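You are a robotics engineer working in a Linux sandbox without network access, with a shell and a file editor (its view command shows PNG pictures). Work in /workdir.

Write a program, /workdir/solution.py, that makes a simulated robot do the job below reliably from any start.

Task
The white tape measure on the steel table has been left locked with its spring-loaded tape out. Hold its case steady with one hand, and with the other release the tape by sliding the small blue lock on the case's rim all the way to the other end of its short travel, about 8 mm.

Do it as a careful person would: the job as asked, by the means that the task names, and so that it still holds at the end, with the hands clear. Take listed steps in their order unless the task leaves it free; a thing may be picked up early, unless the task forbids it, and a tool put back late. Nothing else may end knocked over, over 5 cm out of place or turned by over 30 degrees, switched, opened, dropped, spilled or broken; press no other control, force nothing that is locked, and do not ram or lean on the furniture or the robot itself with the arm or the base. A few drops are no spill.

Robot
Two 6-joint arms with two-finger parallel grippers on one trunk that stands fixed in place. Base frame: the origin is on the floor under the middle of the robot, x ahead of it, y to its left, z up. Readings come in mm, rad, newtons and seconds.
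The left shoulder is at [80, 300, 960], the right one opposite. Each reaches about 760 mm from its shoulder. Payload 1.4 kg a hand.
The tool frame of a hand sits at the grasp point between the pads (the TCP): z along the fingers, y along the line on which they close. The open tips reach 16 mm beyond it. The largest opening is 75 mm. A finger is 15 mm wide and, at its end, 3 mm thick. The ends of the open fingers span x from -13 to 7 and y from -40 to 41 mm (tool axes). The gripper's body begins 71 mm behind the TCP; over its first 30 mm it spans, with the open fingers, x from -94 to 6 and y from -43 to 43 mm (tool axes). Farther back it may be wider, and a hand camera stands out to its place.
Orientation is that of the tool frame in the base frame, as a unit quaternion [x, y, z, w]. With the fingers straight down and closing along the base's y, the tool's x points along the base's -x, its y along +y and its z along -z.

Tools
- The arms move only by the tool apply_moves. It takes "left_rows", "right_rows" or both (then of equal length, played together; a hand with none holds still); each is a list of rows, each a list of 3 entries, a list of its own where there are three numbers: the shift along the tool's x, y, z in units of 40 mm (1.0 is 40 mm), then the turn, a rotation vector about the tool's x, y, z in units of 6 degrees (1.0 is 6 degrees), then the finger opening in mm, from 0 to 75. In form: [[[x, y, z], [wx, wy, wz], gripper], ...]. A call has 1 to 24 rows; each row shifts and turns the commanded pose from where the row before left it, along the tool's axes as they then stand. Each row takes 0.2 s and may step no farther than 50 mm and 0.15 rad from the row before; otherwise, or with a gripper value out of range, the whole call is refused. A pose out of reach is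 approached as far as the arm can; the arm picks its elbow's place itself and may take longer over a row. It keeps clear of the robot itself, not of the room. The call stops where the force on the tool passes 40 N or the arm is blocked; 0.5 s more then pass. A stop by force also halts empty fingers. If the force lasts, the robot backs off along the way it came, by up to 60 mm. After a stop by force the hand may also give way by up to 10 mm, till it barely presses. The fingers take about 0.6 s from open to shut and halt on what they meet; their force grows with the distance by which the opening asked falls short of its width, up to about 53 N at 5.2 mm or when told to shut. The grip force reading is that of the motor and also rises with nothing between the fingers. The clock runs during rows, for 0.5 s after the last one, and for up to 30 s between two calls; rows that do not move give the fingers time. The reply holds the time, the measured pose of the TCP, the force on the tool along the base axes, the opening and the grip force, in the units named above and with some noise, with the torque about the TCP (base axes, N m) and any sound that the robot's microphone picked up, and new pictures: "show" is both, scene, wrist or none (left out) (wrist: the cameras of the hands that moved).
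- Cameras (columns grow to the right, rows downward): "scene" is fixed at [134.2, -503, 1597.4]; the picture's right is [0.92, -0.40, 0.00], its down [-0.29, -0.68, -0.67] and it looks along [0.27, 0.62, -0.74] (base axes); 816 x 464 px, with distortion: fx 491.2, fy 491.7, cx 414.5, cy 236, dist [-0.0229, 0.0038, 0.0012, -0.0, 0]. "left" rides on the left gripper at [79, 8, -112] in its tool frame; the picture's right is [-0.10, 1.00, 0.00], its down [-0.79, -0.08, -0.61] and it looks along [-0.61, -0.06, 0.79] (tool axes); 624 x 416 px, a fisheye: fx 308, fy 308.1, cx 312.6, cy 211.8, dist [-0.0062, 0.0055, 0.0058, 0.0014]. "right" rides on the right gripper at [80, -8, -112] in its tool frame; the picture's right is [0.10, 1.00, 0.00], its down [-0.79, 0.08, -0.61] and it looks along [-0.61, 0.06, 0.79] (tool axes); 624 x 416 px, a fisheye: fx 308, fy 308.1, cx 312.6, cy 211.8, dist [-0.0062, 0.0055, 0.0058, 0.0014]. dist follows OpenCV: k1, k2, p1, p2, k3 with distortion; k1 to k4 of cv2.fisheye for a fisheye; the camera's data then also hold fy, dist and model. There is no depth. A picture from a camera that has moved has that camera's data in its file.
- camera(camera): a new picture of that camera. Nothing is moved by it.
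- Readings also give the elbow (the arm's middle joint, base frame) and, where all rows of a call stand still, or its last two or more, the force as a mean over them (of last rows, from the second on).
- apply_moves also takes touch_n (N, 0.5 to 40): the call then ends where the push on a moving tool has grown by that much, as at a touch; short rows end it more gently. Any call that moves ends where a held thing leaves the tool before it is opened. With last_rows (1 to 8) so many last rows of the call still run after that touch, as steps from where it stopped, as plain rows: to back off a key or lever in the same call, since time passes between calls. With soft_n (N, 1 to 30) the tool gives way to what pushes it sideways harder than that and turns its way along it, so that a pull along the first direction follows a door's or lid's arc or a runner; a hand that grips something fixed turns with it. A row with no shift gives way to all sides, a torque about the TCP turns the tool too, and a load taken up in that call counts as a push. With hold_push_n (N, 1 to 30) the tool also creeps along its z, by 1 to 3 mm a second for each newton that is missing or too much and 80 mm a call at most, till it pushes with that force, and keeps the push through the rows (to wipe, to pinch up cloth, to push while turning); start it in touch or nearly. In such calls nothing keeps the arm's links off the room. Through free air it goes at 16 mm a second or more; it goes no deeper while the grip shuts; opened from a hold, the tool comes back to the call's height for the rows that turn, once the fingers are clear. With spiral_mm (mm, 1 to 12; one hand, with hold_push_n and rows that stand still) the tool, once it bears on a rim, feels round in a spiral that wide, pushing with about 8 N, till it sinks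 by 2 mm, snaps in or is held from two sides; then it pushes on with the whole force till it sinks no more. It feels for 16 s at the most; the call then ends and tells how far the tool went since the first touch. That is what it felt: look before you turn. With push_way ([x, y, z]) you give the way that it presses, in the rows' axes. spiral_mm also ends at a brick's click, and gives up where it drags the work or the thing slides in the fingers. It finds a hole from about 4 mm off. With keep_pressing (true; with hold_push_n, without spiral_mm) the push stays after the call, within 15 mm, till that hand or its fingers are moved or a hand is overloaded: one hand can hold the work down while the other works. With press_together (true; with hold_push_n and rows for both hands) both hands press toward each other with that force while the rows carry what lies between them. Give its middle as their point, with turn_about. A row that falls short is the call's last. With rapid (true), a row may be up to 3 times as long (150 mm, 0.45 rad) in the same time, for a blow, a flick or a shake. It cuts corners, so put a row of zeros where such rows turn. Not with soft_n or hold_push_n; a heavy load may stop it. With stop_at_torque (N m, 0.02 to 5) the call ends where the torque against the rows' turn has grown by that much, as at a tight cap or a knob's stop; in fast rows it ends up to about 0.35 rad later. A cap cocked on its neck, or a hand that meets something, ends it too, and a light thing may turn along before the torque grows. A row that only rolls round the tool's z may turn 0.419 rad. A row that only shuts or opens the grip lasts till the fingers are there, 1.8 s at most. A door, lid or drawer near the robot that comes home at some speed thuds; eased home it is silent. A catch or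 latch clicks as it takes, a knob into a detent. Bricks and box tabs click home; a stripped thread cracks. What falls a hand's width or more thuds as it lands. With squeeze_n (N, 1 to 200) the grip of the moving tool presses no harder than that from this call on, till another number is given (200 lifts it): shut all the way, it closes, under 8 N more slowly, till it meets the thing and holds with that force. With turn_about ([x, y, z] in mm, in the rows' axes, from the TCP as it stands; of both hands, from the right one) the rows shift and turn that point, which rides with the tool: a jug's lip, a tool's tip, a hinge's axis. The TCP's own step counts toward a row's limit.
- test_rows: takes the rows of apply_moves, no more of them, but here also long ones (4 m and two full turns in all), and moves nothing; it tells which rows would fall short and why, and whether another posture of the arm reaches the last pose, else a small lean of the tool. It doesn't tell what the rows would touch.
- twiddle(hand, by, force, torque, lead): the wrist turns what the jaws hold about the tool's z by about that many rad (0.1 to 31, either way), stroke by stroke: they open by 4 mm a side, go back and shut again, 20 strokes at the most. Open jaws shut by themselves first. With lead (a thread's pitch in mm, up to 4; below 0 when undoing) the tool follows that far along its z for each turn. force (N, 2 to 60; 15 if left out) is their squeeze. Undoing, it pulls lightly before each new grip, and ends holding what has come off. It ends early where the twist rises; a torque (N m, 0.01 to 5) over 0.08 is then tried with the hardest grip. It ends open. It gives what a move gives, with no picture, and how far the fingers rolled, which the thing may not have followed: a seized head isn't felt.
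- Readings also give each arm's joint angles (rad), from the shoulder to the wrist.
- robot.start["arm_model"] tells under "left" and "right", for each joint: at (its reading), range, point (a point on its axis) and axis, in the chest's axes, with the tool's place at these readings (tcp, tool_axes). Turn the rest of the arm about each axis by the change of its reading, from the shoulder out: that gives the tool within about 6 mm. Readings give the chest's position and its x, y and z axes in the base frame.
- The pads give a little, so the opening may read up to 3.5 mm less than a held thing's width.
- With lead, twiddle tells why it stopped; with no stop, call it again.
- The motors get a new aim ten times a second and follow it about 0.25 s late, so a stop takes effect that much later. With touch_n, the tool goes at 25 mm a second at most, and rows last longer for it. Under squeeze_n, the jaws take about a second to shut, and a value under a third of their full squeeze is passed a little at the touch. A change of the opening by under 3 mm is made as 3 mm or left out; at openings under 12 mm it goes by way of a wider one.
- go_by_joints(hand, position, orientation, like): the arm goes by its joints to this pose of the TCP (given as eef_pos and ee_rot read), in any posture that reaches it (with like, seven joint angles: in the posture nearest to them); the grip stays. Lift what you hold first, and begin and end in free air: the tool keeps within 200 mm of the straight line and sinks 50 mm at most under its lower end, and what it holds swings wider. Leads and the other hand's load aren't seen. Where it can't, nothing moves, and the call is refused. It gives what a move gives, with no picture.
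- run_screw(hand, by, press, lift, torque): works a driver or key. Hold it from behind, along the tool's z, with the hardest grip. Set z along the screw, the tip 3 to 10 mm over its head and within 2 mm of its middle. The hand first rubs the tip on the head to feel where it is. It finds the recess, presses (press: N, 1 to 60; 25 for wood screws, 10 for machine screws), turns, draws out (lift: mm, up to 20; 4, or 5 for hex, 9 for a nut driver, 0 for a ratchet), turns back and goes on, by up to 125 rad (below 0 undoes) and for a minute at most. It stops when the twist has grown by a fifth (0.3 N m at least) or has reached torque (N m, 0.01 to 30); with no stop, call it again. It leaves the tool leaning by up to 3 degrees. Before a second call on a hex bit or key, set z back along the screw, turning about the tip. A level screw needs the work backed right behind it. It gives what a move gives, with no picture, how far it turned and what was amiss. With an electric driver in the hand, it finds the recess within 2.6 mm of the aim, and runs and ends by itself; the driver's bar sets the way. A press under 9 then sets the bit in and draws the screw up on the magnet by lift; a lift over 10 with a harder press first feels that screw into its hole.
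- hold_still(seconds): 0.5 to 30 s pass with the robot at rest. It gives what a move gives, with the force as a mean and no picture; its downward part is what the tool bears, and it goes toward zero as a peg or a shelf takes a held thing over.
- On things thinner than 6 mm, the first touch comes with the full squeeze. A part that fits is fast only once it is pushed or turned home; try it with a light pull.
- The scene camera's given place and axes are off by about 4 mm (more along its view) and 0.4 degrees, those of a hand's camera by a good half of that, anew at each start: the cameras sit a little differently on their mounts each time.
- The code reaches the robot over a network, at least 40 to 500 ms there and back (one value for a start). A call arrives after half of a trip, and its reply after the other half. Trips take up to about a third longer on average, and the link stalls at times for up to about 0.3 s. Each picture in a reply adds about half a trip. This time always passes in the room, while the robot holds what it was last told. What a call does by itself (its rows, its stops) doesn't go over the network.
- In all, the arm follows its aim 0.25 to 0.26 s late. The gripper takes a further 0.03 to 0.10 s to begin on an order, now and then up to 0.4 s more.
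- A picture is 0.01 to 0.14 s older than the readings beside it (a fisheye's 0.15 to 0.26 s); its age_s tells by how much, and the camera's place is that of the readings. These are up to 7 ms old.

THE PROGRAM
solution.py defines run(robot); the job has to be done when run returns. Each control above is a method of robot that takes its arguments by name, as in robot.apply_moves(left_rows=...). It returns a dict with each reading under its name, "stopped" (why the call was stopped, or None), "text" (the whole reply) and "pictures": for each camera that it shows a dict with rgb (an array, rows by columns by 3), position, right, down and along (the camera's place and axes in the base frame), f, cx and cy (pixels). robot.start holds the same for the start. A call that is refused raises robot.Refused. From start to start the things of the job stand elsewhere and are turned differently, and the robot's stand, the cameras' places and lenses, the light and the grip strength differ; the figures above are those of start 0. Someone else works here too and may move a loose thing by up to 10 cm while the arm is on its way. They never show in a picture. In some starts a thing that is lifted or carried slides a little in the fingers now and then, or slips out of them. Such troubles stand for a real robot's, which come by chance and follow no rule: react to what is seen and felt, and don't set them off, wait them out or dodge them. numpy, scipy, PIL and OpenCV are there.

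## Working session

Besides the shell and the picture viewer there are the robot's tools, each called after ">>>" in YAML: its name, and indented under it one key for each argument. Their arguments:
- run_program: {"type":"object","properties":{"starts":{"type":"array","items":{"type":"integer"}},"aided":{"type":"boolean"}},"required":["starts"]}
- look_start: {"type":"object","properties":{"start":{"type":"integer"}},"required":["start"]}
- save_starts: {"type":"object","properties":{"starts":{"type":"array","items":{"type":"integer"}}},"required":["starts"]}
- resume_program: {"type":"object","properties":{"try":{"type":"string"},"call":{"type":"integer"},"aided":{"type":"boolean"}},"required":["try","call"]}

Start 0 reads:
t: 0.0
left_eef_pos: [399.1, 300.2, 886.2]
left_ee_rot: [0.001, 1.0, -0.004, 0.004]
left_contact_force: [0.7, 0.3, 0.4]
left_ft_torque: [0.0, -0.02, 0.0]
left_gripper_width: 75.1
left_gripper_force: 0.1
left_joint angles: [-0.003, 0.466, 0.0, 1.621, 1.045, 1.562, -0.005]
left_elbow: [198.9, 301.0, 1196.0]
right_eef_pos: [398.0, -300.2, 885.5]
right_ee_rot: [-0.005, 1.0, -0.004, 0.003]
right_contact_force: [-0.5, -0.2, -0.6]
right_ft_torque: [0.03, 0.02, 0.02]
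right_gripper_width: 75.1
right_gripper_force: 0.3
right_joint angles: [0.003, 0.463, 0.0, 1.628, 1.042, 1.578, -0.007]
right_elbow: [197.9, -299.0, 1196.0]
chest position: [-0.0, -0.1, 960.0]
chest axes: [[1.0, 0.0, 0.0], [0.0, 1.0, 0.0], [0.0, 0.0, 1.0]]
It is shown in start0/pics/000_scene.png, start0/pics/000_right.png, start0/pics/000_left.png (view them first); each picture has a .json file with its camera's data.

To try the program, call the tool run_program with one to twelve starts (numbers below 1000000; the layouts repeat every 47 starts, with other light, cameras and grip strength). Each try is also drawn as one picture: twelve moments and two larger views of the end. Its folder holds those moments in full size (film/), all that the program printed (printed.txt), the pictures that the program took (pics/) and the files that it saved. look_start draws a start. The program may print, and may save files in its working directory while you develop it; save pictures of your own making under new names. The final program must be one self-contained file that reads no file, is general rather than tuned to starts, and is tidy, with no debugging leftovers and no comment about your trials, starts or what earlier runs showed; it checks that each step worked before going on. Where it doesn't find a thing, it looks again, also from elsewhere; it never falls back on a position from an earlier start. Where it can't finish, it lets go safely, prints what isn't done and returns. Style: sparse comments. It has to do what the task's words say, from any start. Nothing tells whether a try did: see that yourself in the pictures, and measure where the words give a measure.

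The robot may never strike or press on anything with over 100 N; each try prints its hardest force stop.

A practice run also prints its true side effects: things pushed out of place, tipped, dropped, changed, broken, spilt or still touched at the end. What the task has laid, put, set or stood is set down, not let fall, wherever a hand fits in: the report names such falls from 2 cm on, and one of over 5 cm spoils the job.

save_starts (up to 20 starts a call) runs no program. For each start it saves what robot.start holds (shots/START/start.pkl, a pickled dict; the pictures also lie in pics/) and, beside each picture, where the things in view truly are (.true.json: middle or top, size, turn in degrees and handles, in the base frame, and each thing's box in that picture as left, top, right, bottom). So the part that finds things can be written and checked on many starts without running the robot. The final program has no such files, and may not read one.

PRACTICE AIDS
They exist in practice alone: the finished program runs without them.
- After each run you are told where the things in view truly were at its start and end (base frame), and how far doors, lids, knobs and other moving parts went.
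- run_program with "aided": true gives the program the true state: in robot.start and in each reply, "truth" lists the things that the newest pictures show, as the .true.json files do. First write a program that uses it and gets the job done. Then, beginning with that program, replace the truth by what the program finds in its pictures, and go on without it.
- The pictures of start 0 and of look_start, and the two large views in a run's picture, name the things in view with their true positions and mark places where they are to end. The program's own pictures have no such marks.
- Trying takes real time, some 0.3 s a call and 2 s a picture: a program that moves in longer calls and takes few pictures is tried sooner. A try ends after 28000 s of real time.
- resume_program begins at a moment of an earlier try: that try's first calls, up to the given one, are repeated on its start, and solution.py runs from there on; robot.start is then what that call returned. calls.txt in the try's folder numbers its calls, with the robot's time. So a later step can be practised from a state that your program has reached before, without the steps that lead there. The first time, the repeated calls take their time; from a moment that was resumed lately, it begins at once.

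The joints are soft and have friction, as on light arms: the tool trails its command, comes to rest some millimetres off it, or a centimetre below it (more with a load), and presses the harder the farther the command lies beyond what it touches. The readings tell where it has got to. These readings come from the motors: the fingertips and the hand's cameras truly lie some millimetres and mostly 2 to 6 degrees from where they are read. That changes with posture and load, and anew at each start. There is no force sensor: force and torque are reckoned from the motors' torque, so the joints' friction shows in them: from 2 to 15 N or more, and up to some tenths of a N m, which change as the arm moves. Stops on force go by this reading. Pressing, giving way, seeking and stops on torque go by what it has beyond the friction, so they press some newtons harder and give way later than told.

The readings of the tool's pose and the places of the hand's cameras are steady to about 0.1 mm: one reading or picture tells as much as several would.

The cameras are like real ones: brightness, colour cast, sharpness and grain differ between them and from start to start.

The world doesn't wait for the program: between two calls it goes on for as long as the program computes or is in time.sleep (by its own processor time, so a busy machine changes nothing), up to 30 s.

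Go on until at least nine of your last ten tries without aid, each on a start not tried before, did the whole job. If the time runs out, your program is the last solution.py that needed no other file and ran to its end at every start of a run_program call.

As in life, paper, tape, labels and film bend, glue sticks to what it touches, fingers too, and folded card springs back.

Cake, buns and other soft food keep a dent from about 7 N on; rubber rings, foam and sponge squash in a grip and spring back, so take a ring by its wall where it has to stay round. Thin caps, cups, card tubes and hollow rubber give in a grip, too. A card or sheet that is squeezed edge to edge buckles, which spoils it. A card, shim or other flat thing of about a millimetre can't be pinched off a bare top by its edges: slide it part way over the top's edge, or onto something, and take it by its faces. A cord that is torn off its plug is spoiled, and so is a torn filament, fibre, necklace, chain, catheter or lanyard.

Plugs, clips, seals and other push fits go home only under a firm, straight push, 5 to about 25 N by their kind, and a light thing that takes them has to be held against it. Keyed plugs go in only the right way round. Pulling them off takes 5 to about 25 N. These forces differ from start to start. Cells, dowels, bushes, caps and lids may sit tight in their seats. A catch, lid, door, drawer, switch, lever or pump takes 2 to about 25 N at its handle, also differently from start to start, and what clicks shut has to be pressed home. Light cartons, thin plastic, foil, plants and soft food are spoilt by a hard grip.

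```bash
cd /workdir; ls -laR . | head -50; cat start0/pics/*.json; nproc; free -g; python3 -c "import cv2, scipy, numpy; print(cv2.__version__, scipy.__version__, numpy.__version__)"; pip list 2>/dev/null
```

```text
.:
total 16
drwxr-xr-x  4 agent agent 4096 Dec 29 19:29 .
drwxr-xr-x 22 root  root  4096 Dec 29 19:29 ..
drwxr-xr-x  2 agent agent 4096 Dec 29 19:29 pics
drwxr-xr-x  3 agent agent 4096 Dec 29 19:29 start0

./pics:
total 8
drwxr-xr-x 2 agent agent 4096 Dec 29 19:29 .
drwxr-xr-x 4 agent agent 4096 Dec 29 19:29 ..

./start0:
total 12
drwxr-xr-x 3 agent agent 4096 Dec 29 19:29 .
drwxr-xr-x 4 agent agent 4096 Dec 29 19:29 ..
drwxr-xr-x 2 agent agent 4096 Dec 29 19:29 pics

./start0/pics:
total 1256
drwxr-xr-x 2 agent agent   4096 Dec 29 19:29 .
drwxr-xr-x 3 agent agent   4096 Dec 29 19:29 ..
-rw-r--r-- 1 agent agent    272 Jan  1  1970 000_left.json
-rw-r--r-- 1 agent agent 327624 Jan  1  1970 000_left.png
-rw-r--r-- 1 agent agent    271 Jan  1  1970 000_right.json
-rw-r--r-- 1 agent agent 353467 Jan  1  1970 000_right.png
-rw-r--r-- 1 agent agent    273 Jan  1  1970 000_scene.json
-rw-r--r-- 1 agent agent 578598 Jan  1  1970 000_scene.png
{"position": [317.7, 309.4, 998.0], "right": [0.0981, 0.9952, -0.0082], "down": [0.7818, -0.072, 0.6194], "along": [0.6159, -0.0672, -0.7851], "f": 308.0, "cx": 312.6, "cy": 211.8, "fy": 308.1, "dist": [-0.0062, 0.0055, 0.0058, 0.0014], "model": "fisheye", "age_s": 0.203}{"position": [317.6, -308.6, 997.3], "right": [-0.1082, 0.9941, -0.0078], "down": [0.7818, 0.09, 0.6171], "along": [0.6141, 0.0606, -0.7869], "f": 308.0, "cx": 312.6, "cy": 211.8, "fy": 308.1, "dist": [-0.0062, 0.0055, 0.0058, 0.0014], "model": "fisheye", "age_s": 0.236}{"position": [134.2, -503.0, 1597.4], "right": [0.9185, -0.3954, 0.0], "down": [-0.2924, -0.6792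, -0.6732], "along": [0.2662, 0.6184, -0.7394], "f": 491.2, "cx": 414.5, "cy": 236.0, "fy": 491.7, "dist": [-0.0229, 0.0038, 0.0012, -0.0, 0], "model": "radial", "age_s": 0.082}2
               total        used        free      shared  buff/cache   available
Mem:               3           0           3           0           0           3
Swap:              0           0           0
4.12.0 1.16.1 2.3.5
```

View /workdir/start0/pics/000_scene.png

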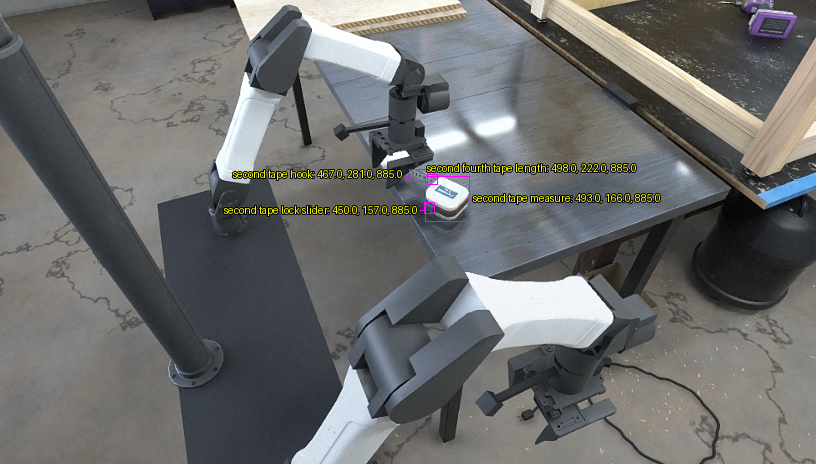

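View /workdir/start0/pics/000_right.png

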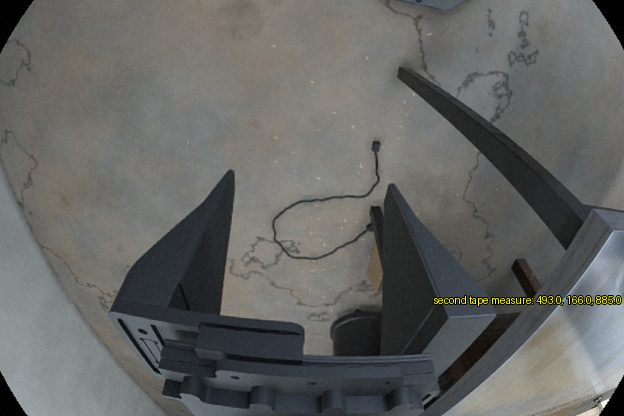

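View /workdir/start0/pics/000_left.png

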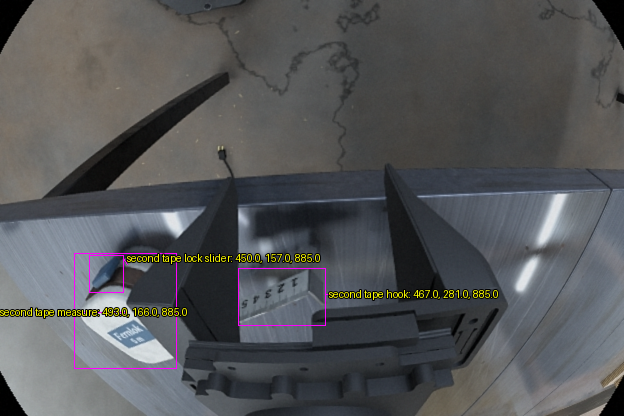

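>>> save_starts:
  starts: [0,1,2,3,4,5,6,7,8,9,10,11,12,13,14,15,16,17,18,19]

```text
shots/0: start.pkl, pics/000_scene.true.json, pics/000_right.true.json, pics/000_left.true.json
shots/1: start.pkl, pics/000_scene.true.json, pics/000_right.true.json, pics/000_left.true.json
shots/2: start.pkl, pics/000_scene.true.json, pics/000_right.true.json, pics/000_left.true.json
shots/3: start.pkl, pics/000_scene.true.json, pics/000_right.true.json, pics/000_left.true.json
shots/4: start.pkl, pics/000_scene.true.json, pics/000_right.true.json, pics/000_left.true.json
shots/5: start.pkl, pics/000_scene.true.json, pics/000_right.true.json, pics/000_left.true.json
shots/6: start.pkl, pics/000_scene.true.json, pics/000_right.true.json, pics/000_left.true.json
shots/7: start.pkl, pics/000_scene.true.json, pics/000_right.true.json, pics/000_left.true.json
shots/8: start.pkl, pics/000_scene.true.json, pics/000_right.true.json, pics/000_left.true.json
shots/9: start.pkl, pics/000_scene.true.json, pics/000_right.true.json, pics/000_left.true.json
shots/10: start.pkl, pics/000_scene.true.json, pics/000_right.true.json, pics/000_left.true.json
shots/11: start.pkl, pics/000_scene.true.json, pics/000_right.true.json, pics/000_left.true.json
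shots/12: start.pkl, pics/000_scene.true.json, pics/000_right.true.json, pics/000_left.true.json
shots/13: start.pkl, pics/000_scene.true.json, pics/000_right.true.json, pics/000_left.true.json
shots/14: start.pkl, pics/000_scene.true.json, pics/000_right.true.json, pics/000_left.true.json
shots/15: start.pkl, pics/000_scene.true.json, pics/000_right.true.json, pics/000_left.true.json
shots/16: start.pkl, pics/000_scene.true.json, pics/000_right.true.json, pics/000_left.true.json
shots/17: start.pkl, pics/000_scene.true.json, pics/000_right.true.json, pics/000_left.true.json
shots/18: start.pkl, pics/000_scene.true.json, pics/000_right.true.json, pics/000_left.true.json
shots/19: start.pkl, pics/000_scene.true.json, pics/000_right.true.json, pics/000_left.true.json
```

>>> look_start:
  start: 1

```text
t: 0.0
left_eef_pos: [398.9, 300.6, 884.7]
left_ee_rot: [0.0, 1.0, -0.003, 0.003]
left_contact_force: [-0.6, 0.3, 0.6]
left_ft_torque: [-0.04, 0.02, 0.03]
left_gripper_width: 75.0
left_gripper_force: 0.0
left_joint angles: [-0.003, 0.468, 0.0, 1.627, 1.04, 1.566, -0.005]
left_elbow: [199.0, 301.0, 1195.9]
right_eef_pos: [398.1, -303.3, 884.3]
right_ee_rot: [0.0, 1.0, -0.004, 0.002]
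right_contact_force: [0.4, -0.7, 0.3]
right_ft_torque: [0.03, -0.01, 0.0]
right_gripper_width: 75.0
right_gripper_force: 0.0
right_joint angles: [-0.003, 0.468, 0.0, 1.628, 1.042, 1.58, -0.005]
right_elbow: [199.0, -301.0, 1196.0]
chest position: [0.0, -0.0, 959.9]
chest axes: [[1.0, 0.0, 0.0], [0.0, 1.0, 0.0], [0.0, 0.0, 1.0]]
pictures: runs/002_start1/pics/000_scene.png, runs/002_start1/pics/000_right.png, runs/002_start1/pics/000_left.png
```

>>> save_starts:
  starts: [20,21,22,23,24,25,26,27,28,29,30,31,32,33,34,35,36,37,38,39]

```text
shots/20: start.pkl, pics/000_scene.true.json, pics/000_right.true.json, pics/000_left.true.json
shots/21: start.pkl, pics/000_scene.true.json, pics/000_right.true.json, pics/000_left.true.json
shots/22: start.pkl, pics/000_scene.true.json, pics/000_right.true.json, pics/000_left.true.json
shots/23: start.pkl, pics/000_scene.true.json, pics/000_right.true.json, pics/000_left.true.json
shots/24: start.pkl, pics/000_scene.true.json, pics/000_right.true.json, pics/000_left.true.json
shots/25: start.pkl, pics/000_scene.true.json, pics/000_right.true.json, pics/000_left.true.json
shots/26: start.pkl, pics/000_scene.true.json, pics/000_right.true.json, pics/000_left.true.json
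shots/27: start.pkl, pics/000_scene.true.json, pics/000_right.true.json, pics/000_left.true.json
shots/28: start.pkl, pics/000_scene.true.json, pics/000_right.true.json, pics/000_left.true.json
shots/29: start.pkl, pics/000_scene.true.json, pics/000_right.true.json, pics/000_left.true.json
shots/30: start.pkl, pics/000_scene.true.json, pics/000_right.true.json, pics/000_left.true.json
shots/31: start.pkl, pics/000_scene.true.json, pics/000_right.true.json, pics/000_left.true.json
shots/32: start.pkl, pics/000_scene.true.json, pics/000_right.true.json, pics/000_left.true.json
shots/33: start.pkl, pics/000_scene.true.json, pics/000_right.true.json, pics/000_left.true.json
shots/34: start.pkl, pics/000_scene.true.json, pics/000_right.true.json, pics/000_left.true.json
shots/35: start.pkl, pics/000_scene.true.json, pics/000_right.true.json, pics/000_left.true.json
shots/36: start.pkl, pics/000_scene.true.json, pics/000_right.true.json, pics/000_left.true.json
shots/37: start.pkl, pics/000_scene.true.json, pics/000_right.true.json, pics/000_left.true.json
shots/38: start.pkl, pics/000_scene.true.json, pics/000_right.true.json, pics/000_left.true.json
shots/39: start.pkl, pics/000_scene.true.json, pics/000_right.true.json, pics/000_left.true.json
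```

>>> save_starts:
  starts: [40,41,42,43,44,45,46,47,48,49,50,51,52,53,54,55,56,57,58,59]

```text
shots/40: start.pkl, pics/000_scene.true.json, pics/000_right.true.json, pics/000_left.true.json
shots/41: start.pkl, pics/000_scene.true.json, pics/000_right.true.json, pics/000_left.true.json
shots/42: start.pkl, pics/000_scene.true.json, pics/000_right.true.json, pics/000_left.true.json
shots/43: start.pkl, pics/000_scene.true.json, pics/000_right.true.json, pics/000_left.true.json
shots/44: start.pkl, pics/000_scene.true.json, pics/000_right.true.json, pics/000_left.true.json
shots/45: start.pkl, pics/000_scene.true.json, pics/000_right.true.json, pics/000_left.true.json
shots/46: start.pkl, pics/000_scene.true.json, pics/000_right.true.json, pics/000_left.true.json
shots/47: start.pkl, pics/000_scene.true.json, pics/000_right.true.json, pics/000_left.true.json
shots/48: start.pkl, pics/000_scene.true.json, pics/000_right.true.json, pics/000_left.true.json
shots/49: start.pkl, pics/000_scene.true.json, pics/000_right.true.json, pics/000_left.true.json
shots/50: start.pkl, pics/000_scene.true.json, pics/000_right.true.json, pics/000_left.true.json
shots/51: start.pkl, pics/000_scene.true.json, pics/000_right.true.json, pics/000_left.true.json
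shots/52: start.pkl, pics/000_scene.true.json, pics/000_right.true.json, pics/000_left.true.json
shots/53: start.pkl, pics/000_scene.true.json, pics/000_right.true.json, pics/000_left.true.json
shots/54: start.pkl, pics/000_scene.true.json, pics/000_right.true.json, pics/000_left.true.json
shots/55: start.pkl, pics/000_scene.true.json, pics/000_right.true.json, pics/000_left.true.json
shots/56: start.pkl, pics/000_scene.true.json, pics/000_right.true.json, pics/000_left.true.json
shots/57: start.pkl, pics/000_scene.true.json, pics/000_right.true.json, pics/000_left.true.json
shots/58: start.pkl, pics/000_scene.true.json, pics/000_right.true.json, pics/000_left.true.json
shots/59: start.pkl, pics/000_scene.true.json, pics/000_right.true.json, pics/000_left.true.json
```

```bash
cd /workdir; ls shots/0 shots/0/pics; cat shots/0/pics/000_scene.true.json; echo; python3 -c "
import pickle
d=pickle.load(open('shots/0/start.pkl','rb'))
for k,v in d.items():
    if k=='pictures':
        for c,p in v.items(): print(c,{a:(b if a!='rgb' else b.shape) for a,b in p.items()})
    else: print(k,repr(v))
"
```

```text
shots/0:
pics
start.pkl

shots/0/pics:
000_left.json
000_left.png
000_left.true.json
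000_right.json
000_right.png
000_right.true.json
000_scene.json
000_scene.png
000_scene.true.json
{"time_s": 0.0, "things": [{"name": "second tape measure", "centre": [493.0, 166.0, 885.0], "size": [81.0, 77.0, 40.0], "yaw": 120.0, "tilt": 0, "foot_top_z": [865.0, 905.0], "box": [425, 176, 469, 221]}, {"name": "second tape lock slider", "centre": [450.0, 157.0, 885.0], "handles": [[447.0, 156.0, 885.0]], "moves": "slides", "axis": [-0.5, 0.87, 0.0], "now": 8.0, "shut_open": [0.0, 8.0], "box": [424, 202, 434, 213]}, {"name": "second tape hook", "centre": [467.0, 281.0, 885.0], "handles": [[464.0, 302.0, 885.0]], "moves": "slides", "axis": [-0.5, 0.87, 0.0], "now": 90.5, "shut_open": [0.0, 275.0], "box": [409, 169, 427, 181]}, {"name": "second fourth tape length", "centre": [498.0, 222.0, 885.0], "moves": "slides", "axis": [-0.5, 0.87, 0.0], "now": 35.5, "shut_open": [0.0, 220.0], "box": [427, 174, 437, 184]}]}
stopped None
text 't: 0.0\nleft_eef_pos: [399.1, 300.2, 886.2]\nleft_ee_rot: [0.001, 1.0, -0.004, 0.004]\nleft_contact_force: [0.7, 0.3, 0.4]\nleft_ft_torque: [0.0, -0.02, 0.0]\nleft_gripper_width: 75.1\nleft_gripper_force: 0.1\nleft_joint angles: [-0.003, 0.466, 0.0, 1.621, 1.045, 1.562, -0.005]\nleft_elbow: [198.9, 301.0, 1196.0]\nright_eef_pos: [398.0, -300.2, 885.5]\nright_ee_rot: [-0.005, 1.0, -0.004, 0.003]\nright_contact_force: [-0.5, -0.2, -0.6]\nright_ft_torque: [0.03, 0.02, 0.02]\nright_gripper_width: 75.1\nright_gripper_force: 0.3\nright_joint angles: [0.003, 0.463, 0.0, 1.628, 1.042, 1.578, -0.007]\nright_elbow: [197.9, -299.0, 1196.0]\nchest position: [-0.0, -0.1, 960.0]\nchest axes: [[1.0, 0.0, 0.0], [0.0, 1.0, 0.0], [0.0, 0.0, 1.0]]'
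t 0.0
left_eef_pos [399.1, 300.2, 886.2]
left_ee_rot [0.001, 1.0, -0.004, 0.004]
left_contact_force [0.7, 0.3, 0.4]
left_ft_torque [0.0, -0.02, 0.0]
left_gripper_width 75.1
left_gripper_force 0.1
left_joint angles [-0.003, 0.466, 0.0, 1.621, 1.045, 1.562, -0.005]
left_elbow [198.9, 301.0, 1196.0]
right_eef_pos [398.0, -300.2, 885.5]
right_ee_rot [-0.005, 1.0, -0.004, 0.003]
right_contact_force [-0.5, -0.2, -0.6]
right_ft_torque [0.03, 0.02, 0.02]
right_gripper_width 75.1
right_gripper_force 0.3
right_joint angles [0.003, 0.463, 0.0, 1.628, 1.042, 1.578, -0.007]
right_elbow [197.9, -299.0, 1196.0]
chest position [-0.0, -0.1, 960.0]
chest axes [[1.0, 0.0, 0.0], [0.0, 1.0, 0.0], [0.0, 0.0, 1.0]]
scene {'position': array([ 134.2, -503. , 1597.4]), 'right': array([ 0.9185, -0.3954,  0.    ]), 'down': array([-0.2924, -0.6792, -0.6732]), 'along': array([ 0.2662,  0.6184, -0.7394]), 'f': 491.2, 'cx': 414.5, 'cy': 236.0, 'fy': 491.7, 'dist': array([-0.0229,  0.0038,  0.0012, -0.    ,  0.    ]), 'model': 'radial', 'age_s': 0.082, 'rgb': (464, 816, 3)}
right {'position': array([ 317.6, -308.6,  997.3]), 'right': array([-0.1082,  0.9941, -0.0078]), 'down': array([0.7818, 0.09  , 0.6171]), 'along': array([ 0.6141,  0.0606, -0.7869]), 'f': 308.0, 'cx': 312.6, 'cy': 211.8, 'fy': 308.1, 'dist': array([-0.0062,  0.0055,  0.0058,  0.0014]), 'model': 'fisheye', 'age_s': 0.236, 'rgb': (416, 624, 3)}
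left {'position': array([317.7, 309.4, 998. ]), 'right': array([ 0.0981,  0.9952, -0.0082]), 'down': array([ 0.7818, -0.072 ,  0.6194]), 'along': array([ 0.6159, -0.0672, -0.7851]), 'f': 308.0, 'cx': 312.6, 'cy': 211.8, 'fy': 308.1, 'dist': array([-0.0062,  0.0055,  0.0058,  0.0014]), 'model': 'fisheye', 'age_s': 0.203, 'rgb': (416, 624, 3)}
arm_model {'left': {'at': [-0.00436, 0.46583, 0.0, 1.62211, 1.04545, 1.56259, -0.00559], 'range': [[-2.58309, 3.01942], [-1.53589, 2.05949], [0.0, 0.0], [0.03491, 3.05433], [-1.53589, 1.53589], [0.03491, 3.10669], [-2.05949, 2.05949]], 'point': [[60.0, 300.0, -40.9], [80.0, 300.1, 0.0], [80.0, 300.1, 0.0], [198.6, 300.6, 235.9], [441.2, 301.6, 166.9], [481.3, 301.8, 93.2], [442.1, 301.4, 57.6]], 'axis': [[0.0, 0.0, -1.0], [-0.0043, 1.0, 0.0], [0.0, 0.0, 0.0], [-0.0043, 1.0, 0.0], [-0.0043, 1.0, 0.0], [1.0, 0.0043, 0.0081], [-0.0082, 0.0081, 0.9999]], 'slides': [False, False, False, False, False, False, False], 'tcp': [399.2, 300.3, -73.8], 'tool_axes': [[-1.0, 0.0013, -0.0082], [0.0014, 1.0, -0.0081], [0.0082, -0.0081, -0.9999]]}, 'right': {'at': [0.00367, 0.46338, 0.0, 1.62857, 1.04266, 1.57743, -0.00646], 'range': [[-2.58309, 3.01942], [-1.53589, 2.05949], [0.0, 0.0], [0.03491, 3.05433], [-1.53589, 1.53589], [0.03491, 3.10669], [-2.05949, 2.05949]], 'point': [[60.0, -300.0, -40.9], [80.0, -299.9, 0.0], [80.0, -299.9, 0.0], [198.0, -299.5, 236.2], [440.3, -298.6, 166.2], [480.4, -298.4, 92.5], [441.1, -298.8, 56.9]], 'axis': [[0.0, 0.0, 1.0], [-0.0037, 1.0, 0.0], [0.0, 0.0, 0.0], [-0.0037, 1.0, 0.0], [-0.0037, 1.0, 0.0], [-1.0, -0.0037, -0.007], [0.0071, -0.0066, -1.0]], 'slides': [False, False, False, False, False, False, False], 'tcp': [398.0, -300.1, -74.4], 'tool_axes': [[-0.9999, -0.0101, -0.007], [-0.0101, 0.9999, -0.0067], [0.0071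, -0.0066, -1.0]]}}
```

```bash
cd /workdir; cat > summ.py <<'E'
import json,pickle,numpy as np
for s in range(60):
    th={}
    for c in ['scene','left','right']:
        for t in json.load(open(f'shots/{s}/pics/000_{c}.true.json'))['things']:
            th.setdefault(t['name'],dict(t,cams=''))['cams']+=c[0]
    d=pickle.load(open(f'shots/{s}/start.pkl','rb'))
    m=[t for n,t in th.items() if n.endswith('tape measure')]
    l=[t for n,t in th.items() if 'lock' in n]
    h=[t for n,t in th.items() if 'hook' in n]
    out=f'{s} '
    if m:
        m=m[0]; out+=f"{m['name']} {m['centre']} {m['size']} yaw {m['yaw']} {m['foot_top_z']} {m['cams']}"
    if l:
        l=l[0]; a=np.array(l['axis']); n=np.array([-a[1],a[0],0]); r=np.array(l['centre'])-m['centre']; r2=np.array(l['handles'][0])-m['centre']
        out+=f" | lock ax {np.degrees(np.arctan2(a[1],a[0])):.0f} now {l['now']} {l['shut_open']} rel {r@a:.1f} {r@n:.1f} {r[2]:.0f} h {r2@a:.1f} {r2@n:.1f} {l['cams']}"
    if h:
        h=h[0]; out+=f" | hook {h['now']}"
    print(out, [n for n in th if 'tape' not in n], np.round(d['pictures']['scene']['position']), d['left_eef_pos'][2])
E
python3 summ.py
```

```text
0 second tape measure [493.0, 166.0, 885.0] [81.0, 77.0, 40.0] yaw 120.0 [865.0, 905.0] slr | lock ax 120 now 8.0 [0.0, 8.0] rel 13.7 41.9 0 h 14.3 45.0 slr | hook 90.5 [] [ 134. -503. 1597.] 886.2
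1 second tape measure [561.0, -106.0, 885.0] [81.0, 77.0, 40.0] yaw -94.0 [865.0, 905.0] slr | lock ax -94 now 8.0 [0.0, 8.0] rel 14.1 42.2 0 h 13.9 45.2 slr | hook 90.5 [] [ 925.  157. 1668.] 884.7
2 second tape measure [556.0, 23.0, 885.0] [81.0, 77.0, 40.0] yaw -63.0 [865.0, 905.0] slr | lock ax -63 now 8.0 [0.0, 8.0] rel 14.5 41.9 0 h 13.6 44.5 slr | hook 90.5 [] [1110.  -92. 1484.] 885.2
3 second tape measure [508.0, 75.0, 885.0] [81.0, 77.0, 40.0] yaw -142.0 [865.0, 905.0] slr | lock ax -142 now 8.0 [0.0, 8.0] rel 14.2 42.5 0 h 13.8 45.3 slr | hook 90.5 [] [ 116.  366. 1677.] 884.7
4 second tape measure [547.0, 43.0, 885.0] [81.0, 77.0, 40.0] yaw 179.0 [865.0, 905.0] slr | lock ax 179 now 8.0 [0.0, 8.0] rel 13.6 42.1 0 h 14.6 45.1 slr | hook 90.5 [] [ 320.  549. 1603.] 885.0
5 second tape measure [621.0, 244.0, 885.0] [81.0, 77.0, 40.0] yaw -149.0 [865.0, 905.0] slr | lock ax -149 now 8.0 [0.0, 8.0] rel 13.8 42.2 0 h 14.5 45.3 slr | hook 90.5 [] [ 252. -527. 1600.] 885.0
6 second tape measure [627.0, -58.0, 885.0] [81.0, 77.0, 40.0] yaw 6.0 [865.0, 905.0] slr | lock ax 6 now 8.0 [0.0, 8.0] rel 14.2 41.6 0 h 13.5 44.6 slr | hook 90.5 [] [ 202. -448. 1635.] 889.5
7 second tape measure [621.0, 186.0, 885.0] [81.0, 77.0, 40.0] yaw -67.0 [865.0, 905.0] slr | lock ax -68 now 8.0 [0.0, 8.0] rel 14.0 41.6 0 h 14.2 44.8 slr | hook 90.5 [] [1054.  251. 1606.] 890.2
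8 second tape measure [518.0, 9.0, 885.0] [81.0, 77.0, 40.0] yaw -148.0 [865.0, 905.0] slr | lock ax -148 now 8.0 [0.0, 8.0] rel 14.3 41.9 0 h 14.2 45.5 slr | hook 90.5 [] [  98. -669. 1907.] 885.7
9 second tape measure [609.0, 33.0, 885.0] [81.0, 77.0, 40.0] yaw -105.0 [865.0, 905.0] slr | lock ax -105 now 8.0 [0.0, 8.0] rel 14.4 42.0 0 h 13.6 44.9 slr | hook 90.5 [] [ -59. -569. 1872.] 891.0
10 second tape measure [610.0, 63.0, 885.0] [81.0, 77.0, 40.0] yaw -165.0 [865.0, 905.0] slr | lock ax -165 now 8.0 [0.0, 8.0] rel 14.4 41.9 0 h 14.2 45.1 slr | hook 90.5 [] [  59. -867. 2253.] 884.3
11 second tape measure [523.0, -38.0, 885.0] [81.0, 77.0, 40.0] yaw 137.0 [865.0, 905.0] slr | lock ax 137 now 8.0 [0.0, 8.0] rel 14.2 41.9 0 h 14.3 44.7 slr | hook 90.5 [] [ 259.  580. 1551.] 885.8
12 second tape measure [494.0, 72.0, 885.0] [81.0, 77.0, 40.0] yaw 131.0 [865.0, 905.0] slr | lock ax 131 now 8.0 [0.0, 8.0] rel 14.3 42.0 0 h 14.1 44.8 slr | hook 90.5 [] [ 830.  149. 1669.] 885.6
13 second tape measure [534.0, 101.0, 885.0] [81.0, 77.0, 40.0] yaw 65.0 [865.0, 905.0] slr | lock ax 65 now 8.0 [0.0, 8.0] rel 14.8 42.1 0 h 14.4 45.3 slr | hook 90.5 [] [ 864.  525. 1430.] 884.6
14 second tape measure [471.0, -89.0, 885.0] [81.0, 77.0, 40.0] yaw -99.0 [865.0, 905.0] slr | lock ax -99 now 8.0 [0.0, 8.0] rel 13.9 41.6 0 h 14.5 44.7 slr | hook 90.5 [] [ 230. -440. 1684.] 885.0
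15 second tape measure [491.0, -78.0, 885.0] [81.0, 77.0, 40.0] yaw 59.0 [865.0, 905.0] slr | lock ax 59 now 8.0 [0.0, 8.0] rel 14.2 42.6 0 h 14.0 44.9 slr | hook 90.5 [] [ 210.  567. 1568.] 884.9
16 second tape measure [572.0, 105.0, 885.0] [81.0, 77.0, 40.0] yaw 119.0 [865.0, 905.0] slr | lock ax 119 now 8.0 [0.0, 8.0] rel 14.1 42.6 0 h 14.2 44.8 slr | hook 90.5 [] [  61. -753. 1804.] 885.2
17 second tape measure [540.0, -17.0, 885.0] [81.0, 77.0, 40.0] yaw -155.0 [865.0, 905.0] slr | lock ax -155 now 8.0 [0.0, 8.0] rel 13.9 42.1 0 h 14.3 45.3 slr | hook 90.5 [] [ 360.  493. 1653.] 885.6
18 second tape measure [564.0, 228.0, 885.0] [81.0, 77.0, 40.0] yaw 127.0 [865.0, 905.0] slr | lock ax 128 now 8.0 [0.0, 8.0] rel 14.6 41.7 0 h 14.2 44.5 slr | hook 90.5 [] [1066.  436. 1905.] 885.1
19 second tape measure [520.0, -52.0, 885.0] [81.0, 77.0, 40.0] yaw -146.0 [865.0, 905.0] slr | lock ax -146 now 8.0 [0.0, 8.0] rel 14.1 42.4 0 h 13.6 45.2 slr | hook 90.5 [] [1044.  -70. 1525.] 885.0
20 second tape measure [609.0, 156.0, 885.0] [81.0, 77.0, 40.0] yaw 99.0 [865.0, 905.0] slr | lock ax 99 now 8.0 [0.0, 8.0] rel 14.0 42.4 0 h 14.5 45.4 slr | hook 90.5 [] [ 777.  383. 1678.] 885.9
21 second tape measure [497.0, 76.0, 885.0] [81.0, 77.0, 40.0] yaw -141.0 [865.0, 905.0] slr | lock ax -140 now 8.0 [0.0, 8.0] rel 13.9 41.8 0 h 14.3 45.4 slr | hook 90.5 [] [ 770. -271. 1686.] 885.9
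22 second tape measure [499.0, 84.0, 885.0] [81.0, 77.0, 40.0] yaw -159.0 [865.0, 905.0] slr | lock ax -158 now 8.0 [0.0, 8.0] rel 14.4 41.7 0 h 14.6 44.8 slr | hook 90.5 [] [ 264. -483. 1654.] 885.6
23 second tape measure [601.0, 121.0, 885.0] [81.0, 77.0, 40.0] yaw 40.0 [865.0, 905.0] slr | lock ax 40 now 8.0 [0.0, 8.0] rel 13.9 41.8 0 h 14.3 45.4 slr | hook 90.5 [] [ 166.  393. 1656.] 889.6
24 second tape measure [588.0, 194.0, 885.0] [81.0, 77.0, 40.0] yaw -165.0 [865.0, 905.0] slr | lock ax -165 now 8.0 [0.0, 8.0] rel 14.3 41.5 0 h 14.1 44.6 slr | hook 90.5 [] [  59.  280. 1654.] 892.1
25 second tape measure [527.0, 143.0, 885.0] [81.0, 77.0, 40.0] yaw 38.0 [865.0, 905.0] slr | hook 90.5 [] [ 748. -495. 1564.] 884.9
26 second tape measure [620.0, 31.0, 885.0] [81.0, 77.0, 40.0] yaw 66.0 [865.0, 905.0] slr | lock ax 66 now 8.0 [0.0, 8.0] rel 14.1 42.0 0 h 14.2 44.2 slr | hook 90.5 [] [  34. -790. 1742.] 884.7
27 second tape measure [541.0, 277.0, 885.0] [81.0, 77.0, 40.0] yaw -49.0 [865.0, 905.0] slr | lock ax -49 now 8.0 [0.0, 8.0] rel 14.3 42.0 0 h 14.1 44.8 slr [] [-115. 1068. 1869.] 883.0
28 second tape measure [513.0, 52.0, 885.0] [81.0, 77.0, 40.0] yaw -54.0 [865.0, 905.0] slr | lock ax -54 now 8.0 [0.0, 8.0] rel 14.2 41.7 0 h 14.4 45.3 slr | hook 90.5 [] [ 871. -428. 1524.] 884.7
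29 second tape measure [541.0, 99.0, 885.0] [81.0, 77.0, 40.0] yaw -98.0 [865.0, 905.0] slr | lock ax -97 now 8.0 [0.0, 8.0] rel 14.6 42.2 0 h 14.2 45.2 slr | hook 90.5 [] [ 165. -511. 1580.] 885.6
30 second tape measure [584.0, 244.0, 885.0] [81.0, 77.0, 40.0] yaw -123.0 [865.0, 905.0] slr | lock ax -123 now 8.0 [0.0, 8.0] rel 14.5 41.9 0 h 13.7 45.0 slr | hook 90.5 [] [ 326. -652. 1976.] 884.8
31 second tape measure [520.0, -26.0, 885.0] [81.0, 77.0, 40.0] yaw 173.0 [865.0, 905.0] slr | lock ax 173 now 8.0 [0.0, 8.0] rel 14.0 41.9 0 h 14.6 45.0 slr | hook 90.5 [] [ 204.  479. 1635.] 885.5
32 second tape measure [485.0, 185.0, 885.0] [81.0, 77.0, 40.0] yaw 132.0 [865.0, 905.0] slr | lock ax 132 now 8.0 [0.0, 8.0] rel 14.7 42.1 0 h 13.8 45.6 slr | hook 90.5 [] [ 384. -631. 1513.] 885.0
33 second tape measure [638.0, 12.0, 885.0] [81.0, 77.0, 40.0] yaw 129.0 [865.0, 905.0] slr | lock ax 129 now 8.0 [0.0, 8.0] rel 13.4 42.1 0 h 13.7 45.7 slr | hook 90.5 [] [ 141. -508. 1546.] 885.1
34 second tape measure [631.0, 31.0, 885.0] [81.0, 77.0, 40.0] yaw 24.0 [865.0, 905.0] slr | lock ax 24 now 8.0 [0.0, 8.0] rel 13.5 42.1 0 h 13.8 45.2 slr | hook 90.5 [] [ 202.  612. 1977.] 885.3
35 second tape measure [611.0, -29.0, 885.0] [81.0, 77.0, 40.0] yaw -51.0 [865.0, 905.0] slr | lock ax -51 now 8.0 [0.0, 8.0] rel 13.5 41.6 0 h 13.9 45.2 slr | hook 90.5 [] [1036.  274. 1596.] 888.2
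36 second tape measure [631.0, 77.0, 885.0] [81.0, 77.0, 40.0] yaw 31.0 [865.0, 905.0] slr | lock ax 31 now 8.0 [0.0, 8.0] rel 13.3 42.1 0 h 14.0 45.2 slr | hook 90.5 [] [ 691.  657. 1489.] 886.0
37 second tape measure [526.0, -42.0, 885.0] [81.0, 77.0, 40.0] yaw 64.0 [865.0, 905.0] slr | lock ax 64 now 8.0 [0.0, 8.0] rel 13.8 42.4 0 h 13.8 44.7 slr | hook 90.5 [] [ 251.  439. 1680.] 888.2
38 second tape measure [482.0, 12.0, 885.0] [81.0, 77.0, 40.0] yaw 89.0 [865.0, 905.0] slr | lock ax 89 now 8.0 [0.0, 8.0] rel 13.6 42.1 0 h 13.6 45.1 slr | hook 90.5 [] [  51. -590. 1972.] 885.8
39 second tape measure [522.0, 185.0, 885.0] [81.0, 77.0, 40.0] yaw 36.0 [865.0, 905.0] slr | lock ax 36 now 8.0 [0.0, 8.0] rel 13.8 41.6 0 h 13.9 45.1 slr | hook 90.5 [] [ 721.  536. 1538.] 897.6
40 second tape measure [492.0, 93.0, 885.0] [81.0, 77.0, 40.0] yaw -49.0 [865.0, 905.0] slr | lock ax -49 now 8.0 [0.0, 8.0] rel 13.7 42.2 0 h 13.5 45.0 slr | hook 90.5 [] [1087.  658. 1661.] 884.3
41 second tape measure [637.0, 78.0, 885.0] [81.0, 77.0, 40.0] yaw -113.0 [865.0, 905.0] slr | lock ax -112 now 8.0 [0.0, 8.0] rel 14.1 41.4 0 h 13.9 44.5 slr | hook 90.5 [] [ 884. -450. 1631.] 892.4
42 second tape measure [548.0, 169.0, 885.0] [81.0, 77.0, 40.0] yaw 136.0 [865.0, 905.0] slr | lock ax 136 now 8.0 [0.0, 8.0] rel 13.6 42.0 0 h 13.7 44.9 slr | hook 90.5 [] [ 342. -643. 1488.] 885.6
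43 second tape measure [608.0, -53.0, 885.0] [81.0, 77.0, 40.0] yaw 19.0 [865.0, 905.0] slr | lock ax 19 now 8.0 [0.0, 8.0] rel 13.6 41.7 0 h 13.6 44.8 slr | hook 90.5 [] [ 225.  396. 1683.] 885.7
44 second tape measure [533.0, -19.0, 885.0] [81.0, 77.0, 40.0] yaw -57.0 [865.0, 905.0] slr | lock ax -57 now 8.0 [0.0, 8.0] rel 14.0 42.1 0 h 14.2 44.3 slr | hook 90.5 [] [ 816.  577. 1432.] 885.1
45 second tape measure [616.0, 22.0, 885.0] [81.0, 77.0, 40.0] yaw -13.0 [865.0, 905.0] slr | lock ax -13 now 8.0 [0.0, 8.0] rel 13.8 41.2 0 h 13.9 45.3 slr | hook 90.5 [] [ 126. -444. 1594.] 885.1
46 second tape measure [651.0, -93.0, 885.0] [81.0, 77.0, 40.0] yaw 97.0 [865.0, 905.0] slr | lock ax 97 now 8.0 [0.0, 8.0] rel 14.1 41.5 0 h 13.4 44.6 slr | hook 90.5 [] [  74. 1143. 2008.] 889.0
47 second tape measure [493.0, 166.0, 885.0] [81.0, 77.0, 40.0] yaw 120.0 [865.0, 905.0] slr | lock ax 120 now 8.0 [0.0, 8.0] rel 13.7 41.9 0 h 14.3 45.0 slr | hook 90.5 [] [ 269. -462. 1669.] 886.6
48 second tape measure [561.0, -106.0, 885.0] [81.0, 77.0, 40.0] yaw -94.0 [865.0, 905.0] slr | lock ax -94 now 8.0 [0.0, 8.0] rel 14.1 42.2 0 h 13.9 45.2 slr | hook 90.5 [] [ 256.  556. 1570.] 885.4
49 second tape measure [556.0, 23.0, 885.0] [81.0, 77.0, 40.0] yaw -63.0 [865.0, 905.0] slr | lock ax -63 now 8.0 [0.0, 8.0] rel 14.5 41.9 0 h 13.6 44.5 slr | hook 90.5 [] [1012. -300. 1526.] 885.1
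50 second tape measure [508.0, 75.0, 885.0] [81.0, 77.0, 40.0] yaw -142.0 [865.0, 905.0] slr | lock ax -142 now 8.0 [0.0, 8.0] rel 14.2 42.5 0 h 13.8 45.3 slr | hook 90.5 [] [ 778.  413. 1608.] 884.6
51 second tape measure [547.0, 43.0, 885.0] [81.0, 77.0, 40.0] yaw 179.0 [865.0, 905.0] slr | lock ax 179 now 8.0 [0.0, 8.0] rel 13.6 42.1 0 h 14.6 45.1 slr | hook 90.5 [] [ 168.  738. 1871.] 885.6
52 second tape measure [621.0, 244.0, 885.0] [81.0, 77.0, 40.0] yaw -149.0 [865.0, 905.0] slr | lock ax -149 now 8.0 [0.0, 8.0] rel 13.8 42.2 0 h 14.5 45.3 slr | hook 90.5 [] [ 863.  448. 1637.] 885.6
53 second tape measure [627.0, -58.0, 885.0] [81.0, 77.0, 40.0] yaw 6.0 [865.0, 905.0] slr | lock ax 6 now 8.0 [0.0, 8.0] rel 14.2 41.6 0 h 13.5 44.6 slr | hook 90.5 [] [ 964.  163. 1703.] 889.3
54 second tape measure [621.0, 186.0, 885.0] [81.0, 77.0, 40.0] yaw -67.0 [865.0, 905.0] slr | lock ax -68 now 8.0 [0.0, 8.0] rel 14.0 41.6 0 h 14.2 44.8 slr | hook 90.5 [] [1095. -281. 1548.] 889.5
55 second tape measure [518.0, 9.0, 885.0] [81.0, 77.0, 40.0] yaw -148.0 [865.0, 905.0] slr | lock ax -148 now 8.0 [0.0, 8.0] rel 14.3 41.9 0 h 14.2 45.5 slr | hook 90.5 [] [ 852. -544. 1416.] 885.2
56 second tape measure [609.0, 33.0, 885.0] [81.0, 77.0, 40.0] yaw -105.0 [865.0, 905.0] slr | lock ax -105 now 8.0 [0.0, 8.0] rel 14.4 42.0 0 h 13.6 44.9 slr | hook 90.5 [] [ 208. -462. 1632.] 891.5
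57 second tape measure [610.0, 63.0, 885.0] [81.0, 77.0, 40.0] yaw -165.0 [865.0, 905.0] slr | lock ax -165 now 8.0 [0.0, 8.0] rel 14.4 41.9 0 h 14.2 45.1 slr | hook 90.5 [] [ 176. -635. 1951.] 884.5
58 second tape measure [523.0, -38.0, 885.0] [81.0, 77.0, 40.0] yaw 137.0 [865.0, 905.0] slr | lock ax 137 now 8.0 [0.0, 8.0] rel 14.2 41.9 0 h 14.3 44.7 slr | hook 90.5 [] [ 699. -517. 1557.] 885.9
59 second tape measure [494.0, 72.0, 885.0] [81.0, 77.0, 40.0] yaw 131.0 [865.0, 905.0] slr | lock ax 131 now 8.0 [0.0, 8.0] rel 14.3 42.0 0 h 14.1 44.8 slr | hook 90.5 [] [  26. -671. 1893.] 885.0
```

```bash
cd /workdir; mkdir -p view; cat > mont.py <<'E'
import json,pickle,numpy as np,cv2
tiles=[]
for s in range(60):
    d=pickle.load(open(f'shots/{s}/start.pkl','rb'))
    t=[t for t in json.load(open(f'shots/{s}/pics/000_scene.true.json'))['things'] if t['name'].endswith('measure')][0]
    b=t['box']; cx=(b[0]+b[2])//2; cy=(b[1]+b[3])//2
    im=d['pictures']['scene']['rgb']
    im=cv2.copyMakeBorder(im,80,80,80,80,0)
    c=cv2.resize(im[cy+80-60:cy+80+60,cx+80-60:cx+80+60],None,fx=2.5,fy=2.5,interpolation=cv2.INTER_CUBIC)[:,:,::-1].copy()
    cv2.putText(c,str(s),(5,20),0,0.7,(0,255,255),2)
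    tiles.append(c)
for k in range(3):
    T=tiles[k*20:k*20+20]
    cv2.imwrite(f'view/m{k}.png',np.vstack([np.hstack(T[i*5:i*5+5]) for i in range(4)]))
tiles=[]
for s in range(12):
    d=pickle.load(open(f'shots/{s}/start.pkl','rb'))
    im=d['pictures']['scene']['rgb']; print(im.shape, d['pictures']['scene']['f'],d['pictures']['left']['rgb'].shape,d['pictures']['left']['f'])
    tiles.append(cv2.resize(im,(612,348))[:,:,::-1])
cv2.imwrite('view/all.png',np.vstack([np.hstack(tiles[i*3:i*3+3]) for i in range(4)]))
E
python3 mont.py
```

```text
(464, 816, 3) 491.2 (416, 624, 3) 308.0
(464, 816, 3) 614.6 (416, 624, 3) 308.0
(464, 816, 3) 614.6 (416, 624, 3) 308.0
(464, 816, 3) 614.6 (416, 624, 3) 308.0
(464, 816, 3) 592.5 (416, 624, 3) 308.0
(464, 816, 3) 436.9 (416, 624, 3) 308.0
(464, 816, 3) 568.8 (416, 624, 3) 308.0
(464, 816, 3) 614.6 (416, 624, 3) 308.0
(464, 816, 3) 614.6 (416, 624, 3) 308.0
(464, 816, 3) 614.6 (416, 624, 3) 308.0
(464, 816, 3) 614.6 (416, 624, 3) 308.0
(464, 816, 3) 518.3 (416, 624, 3) 308.0
```

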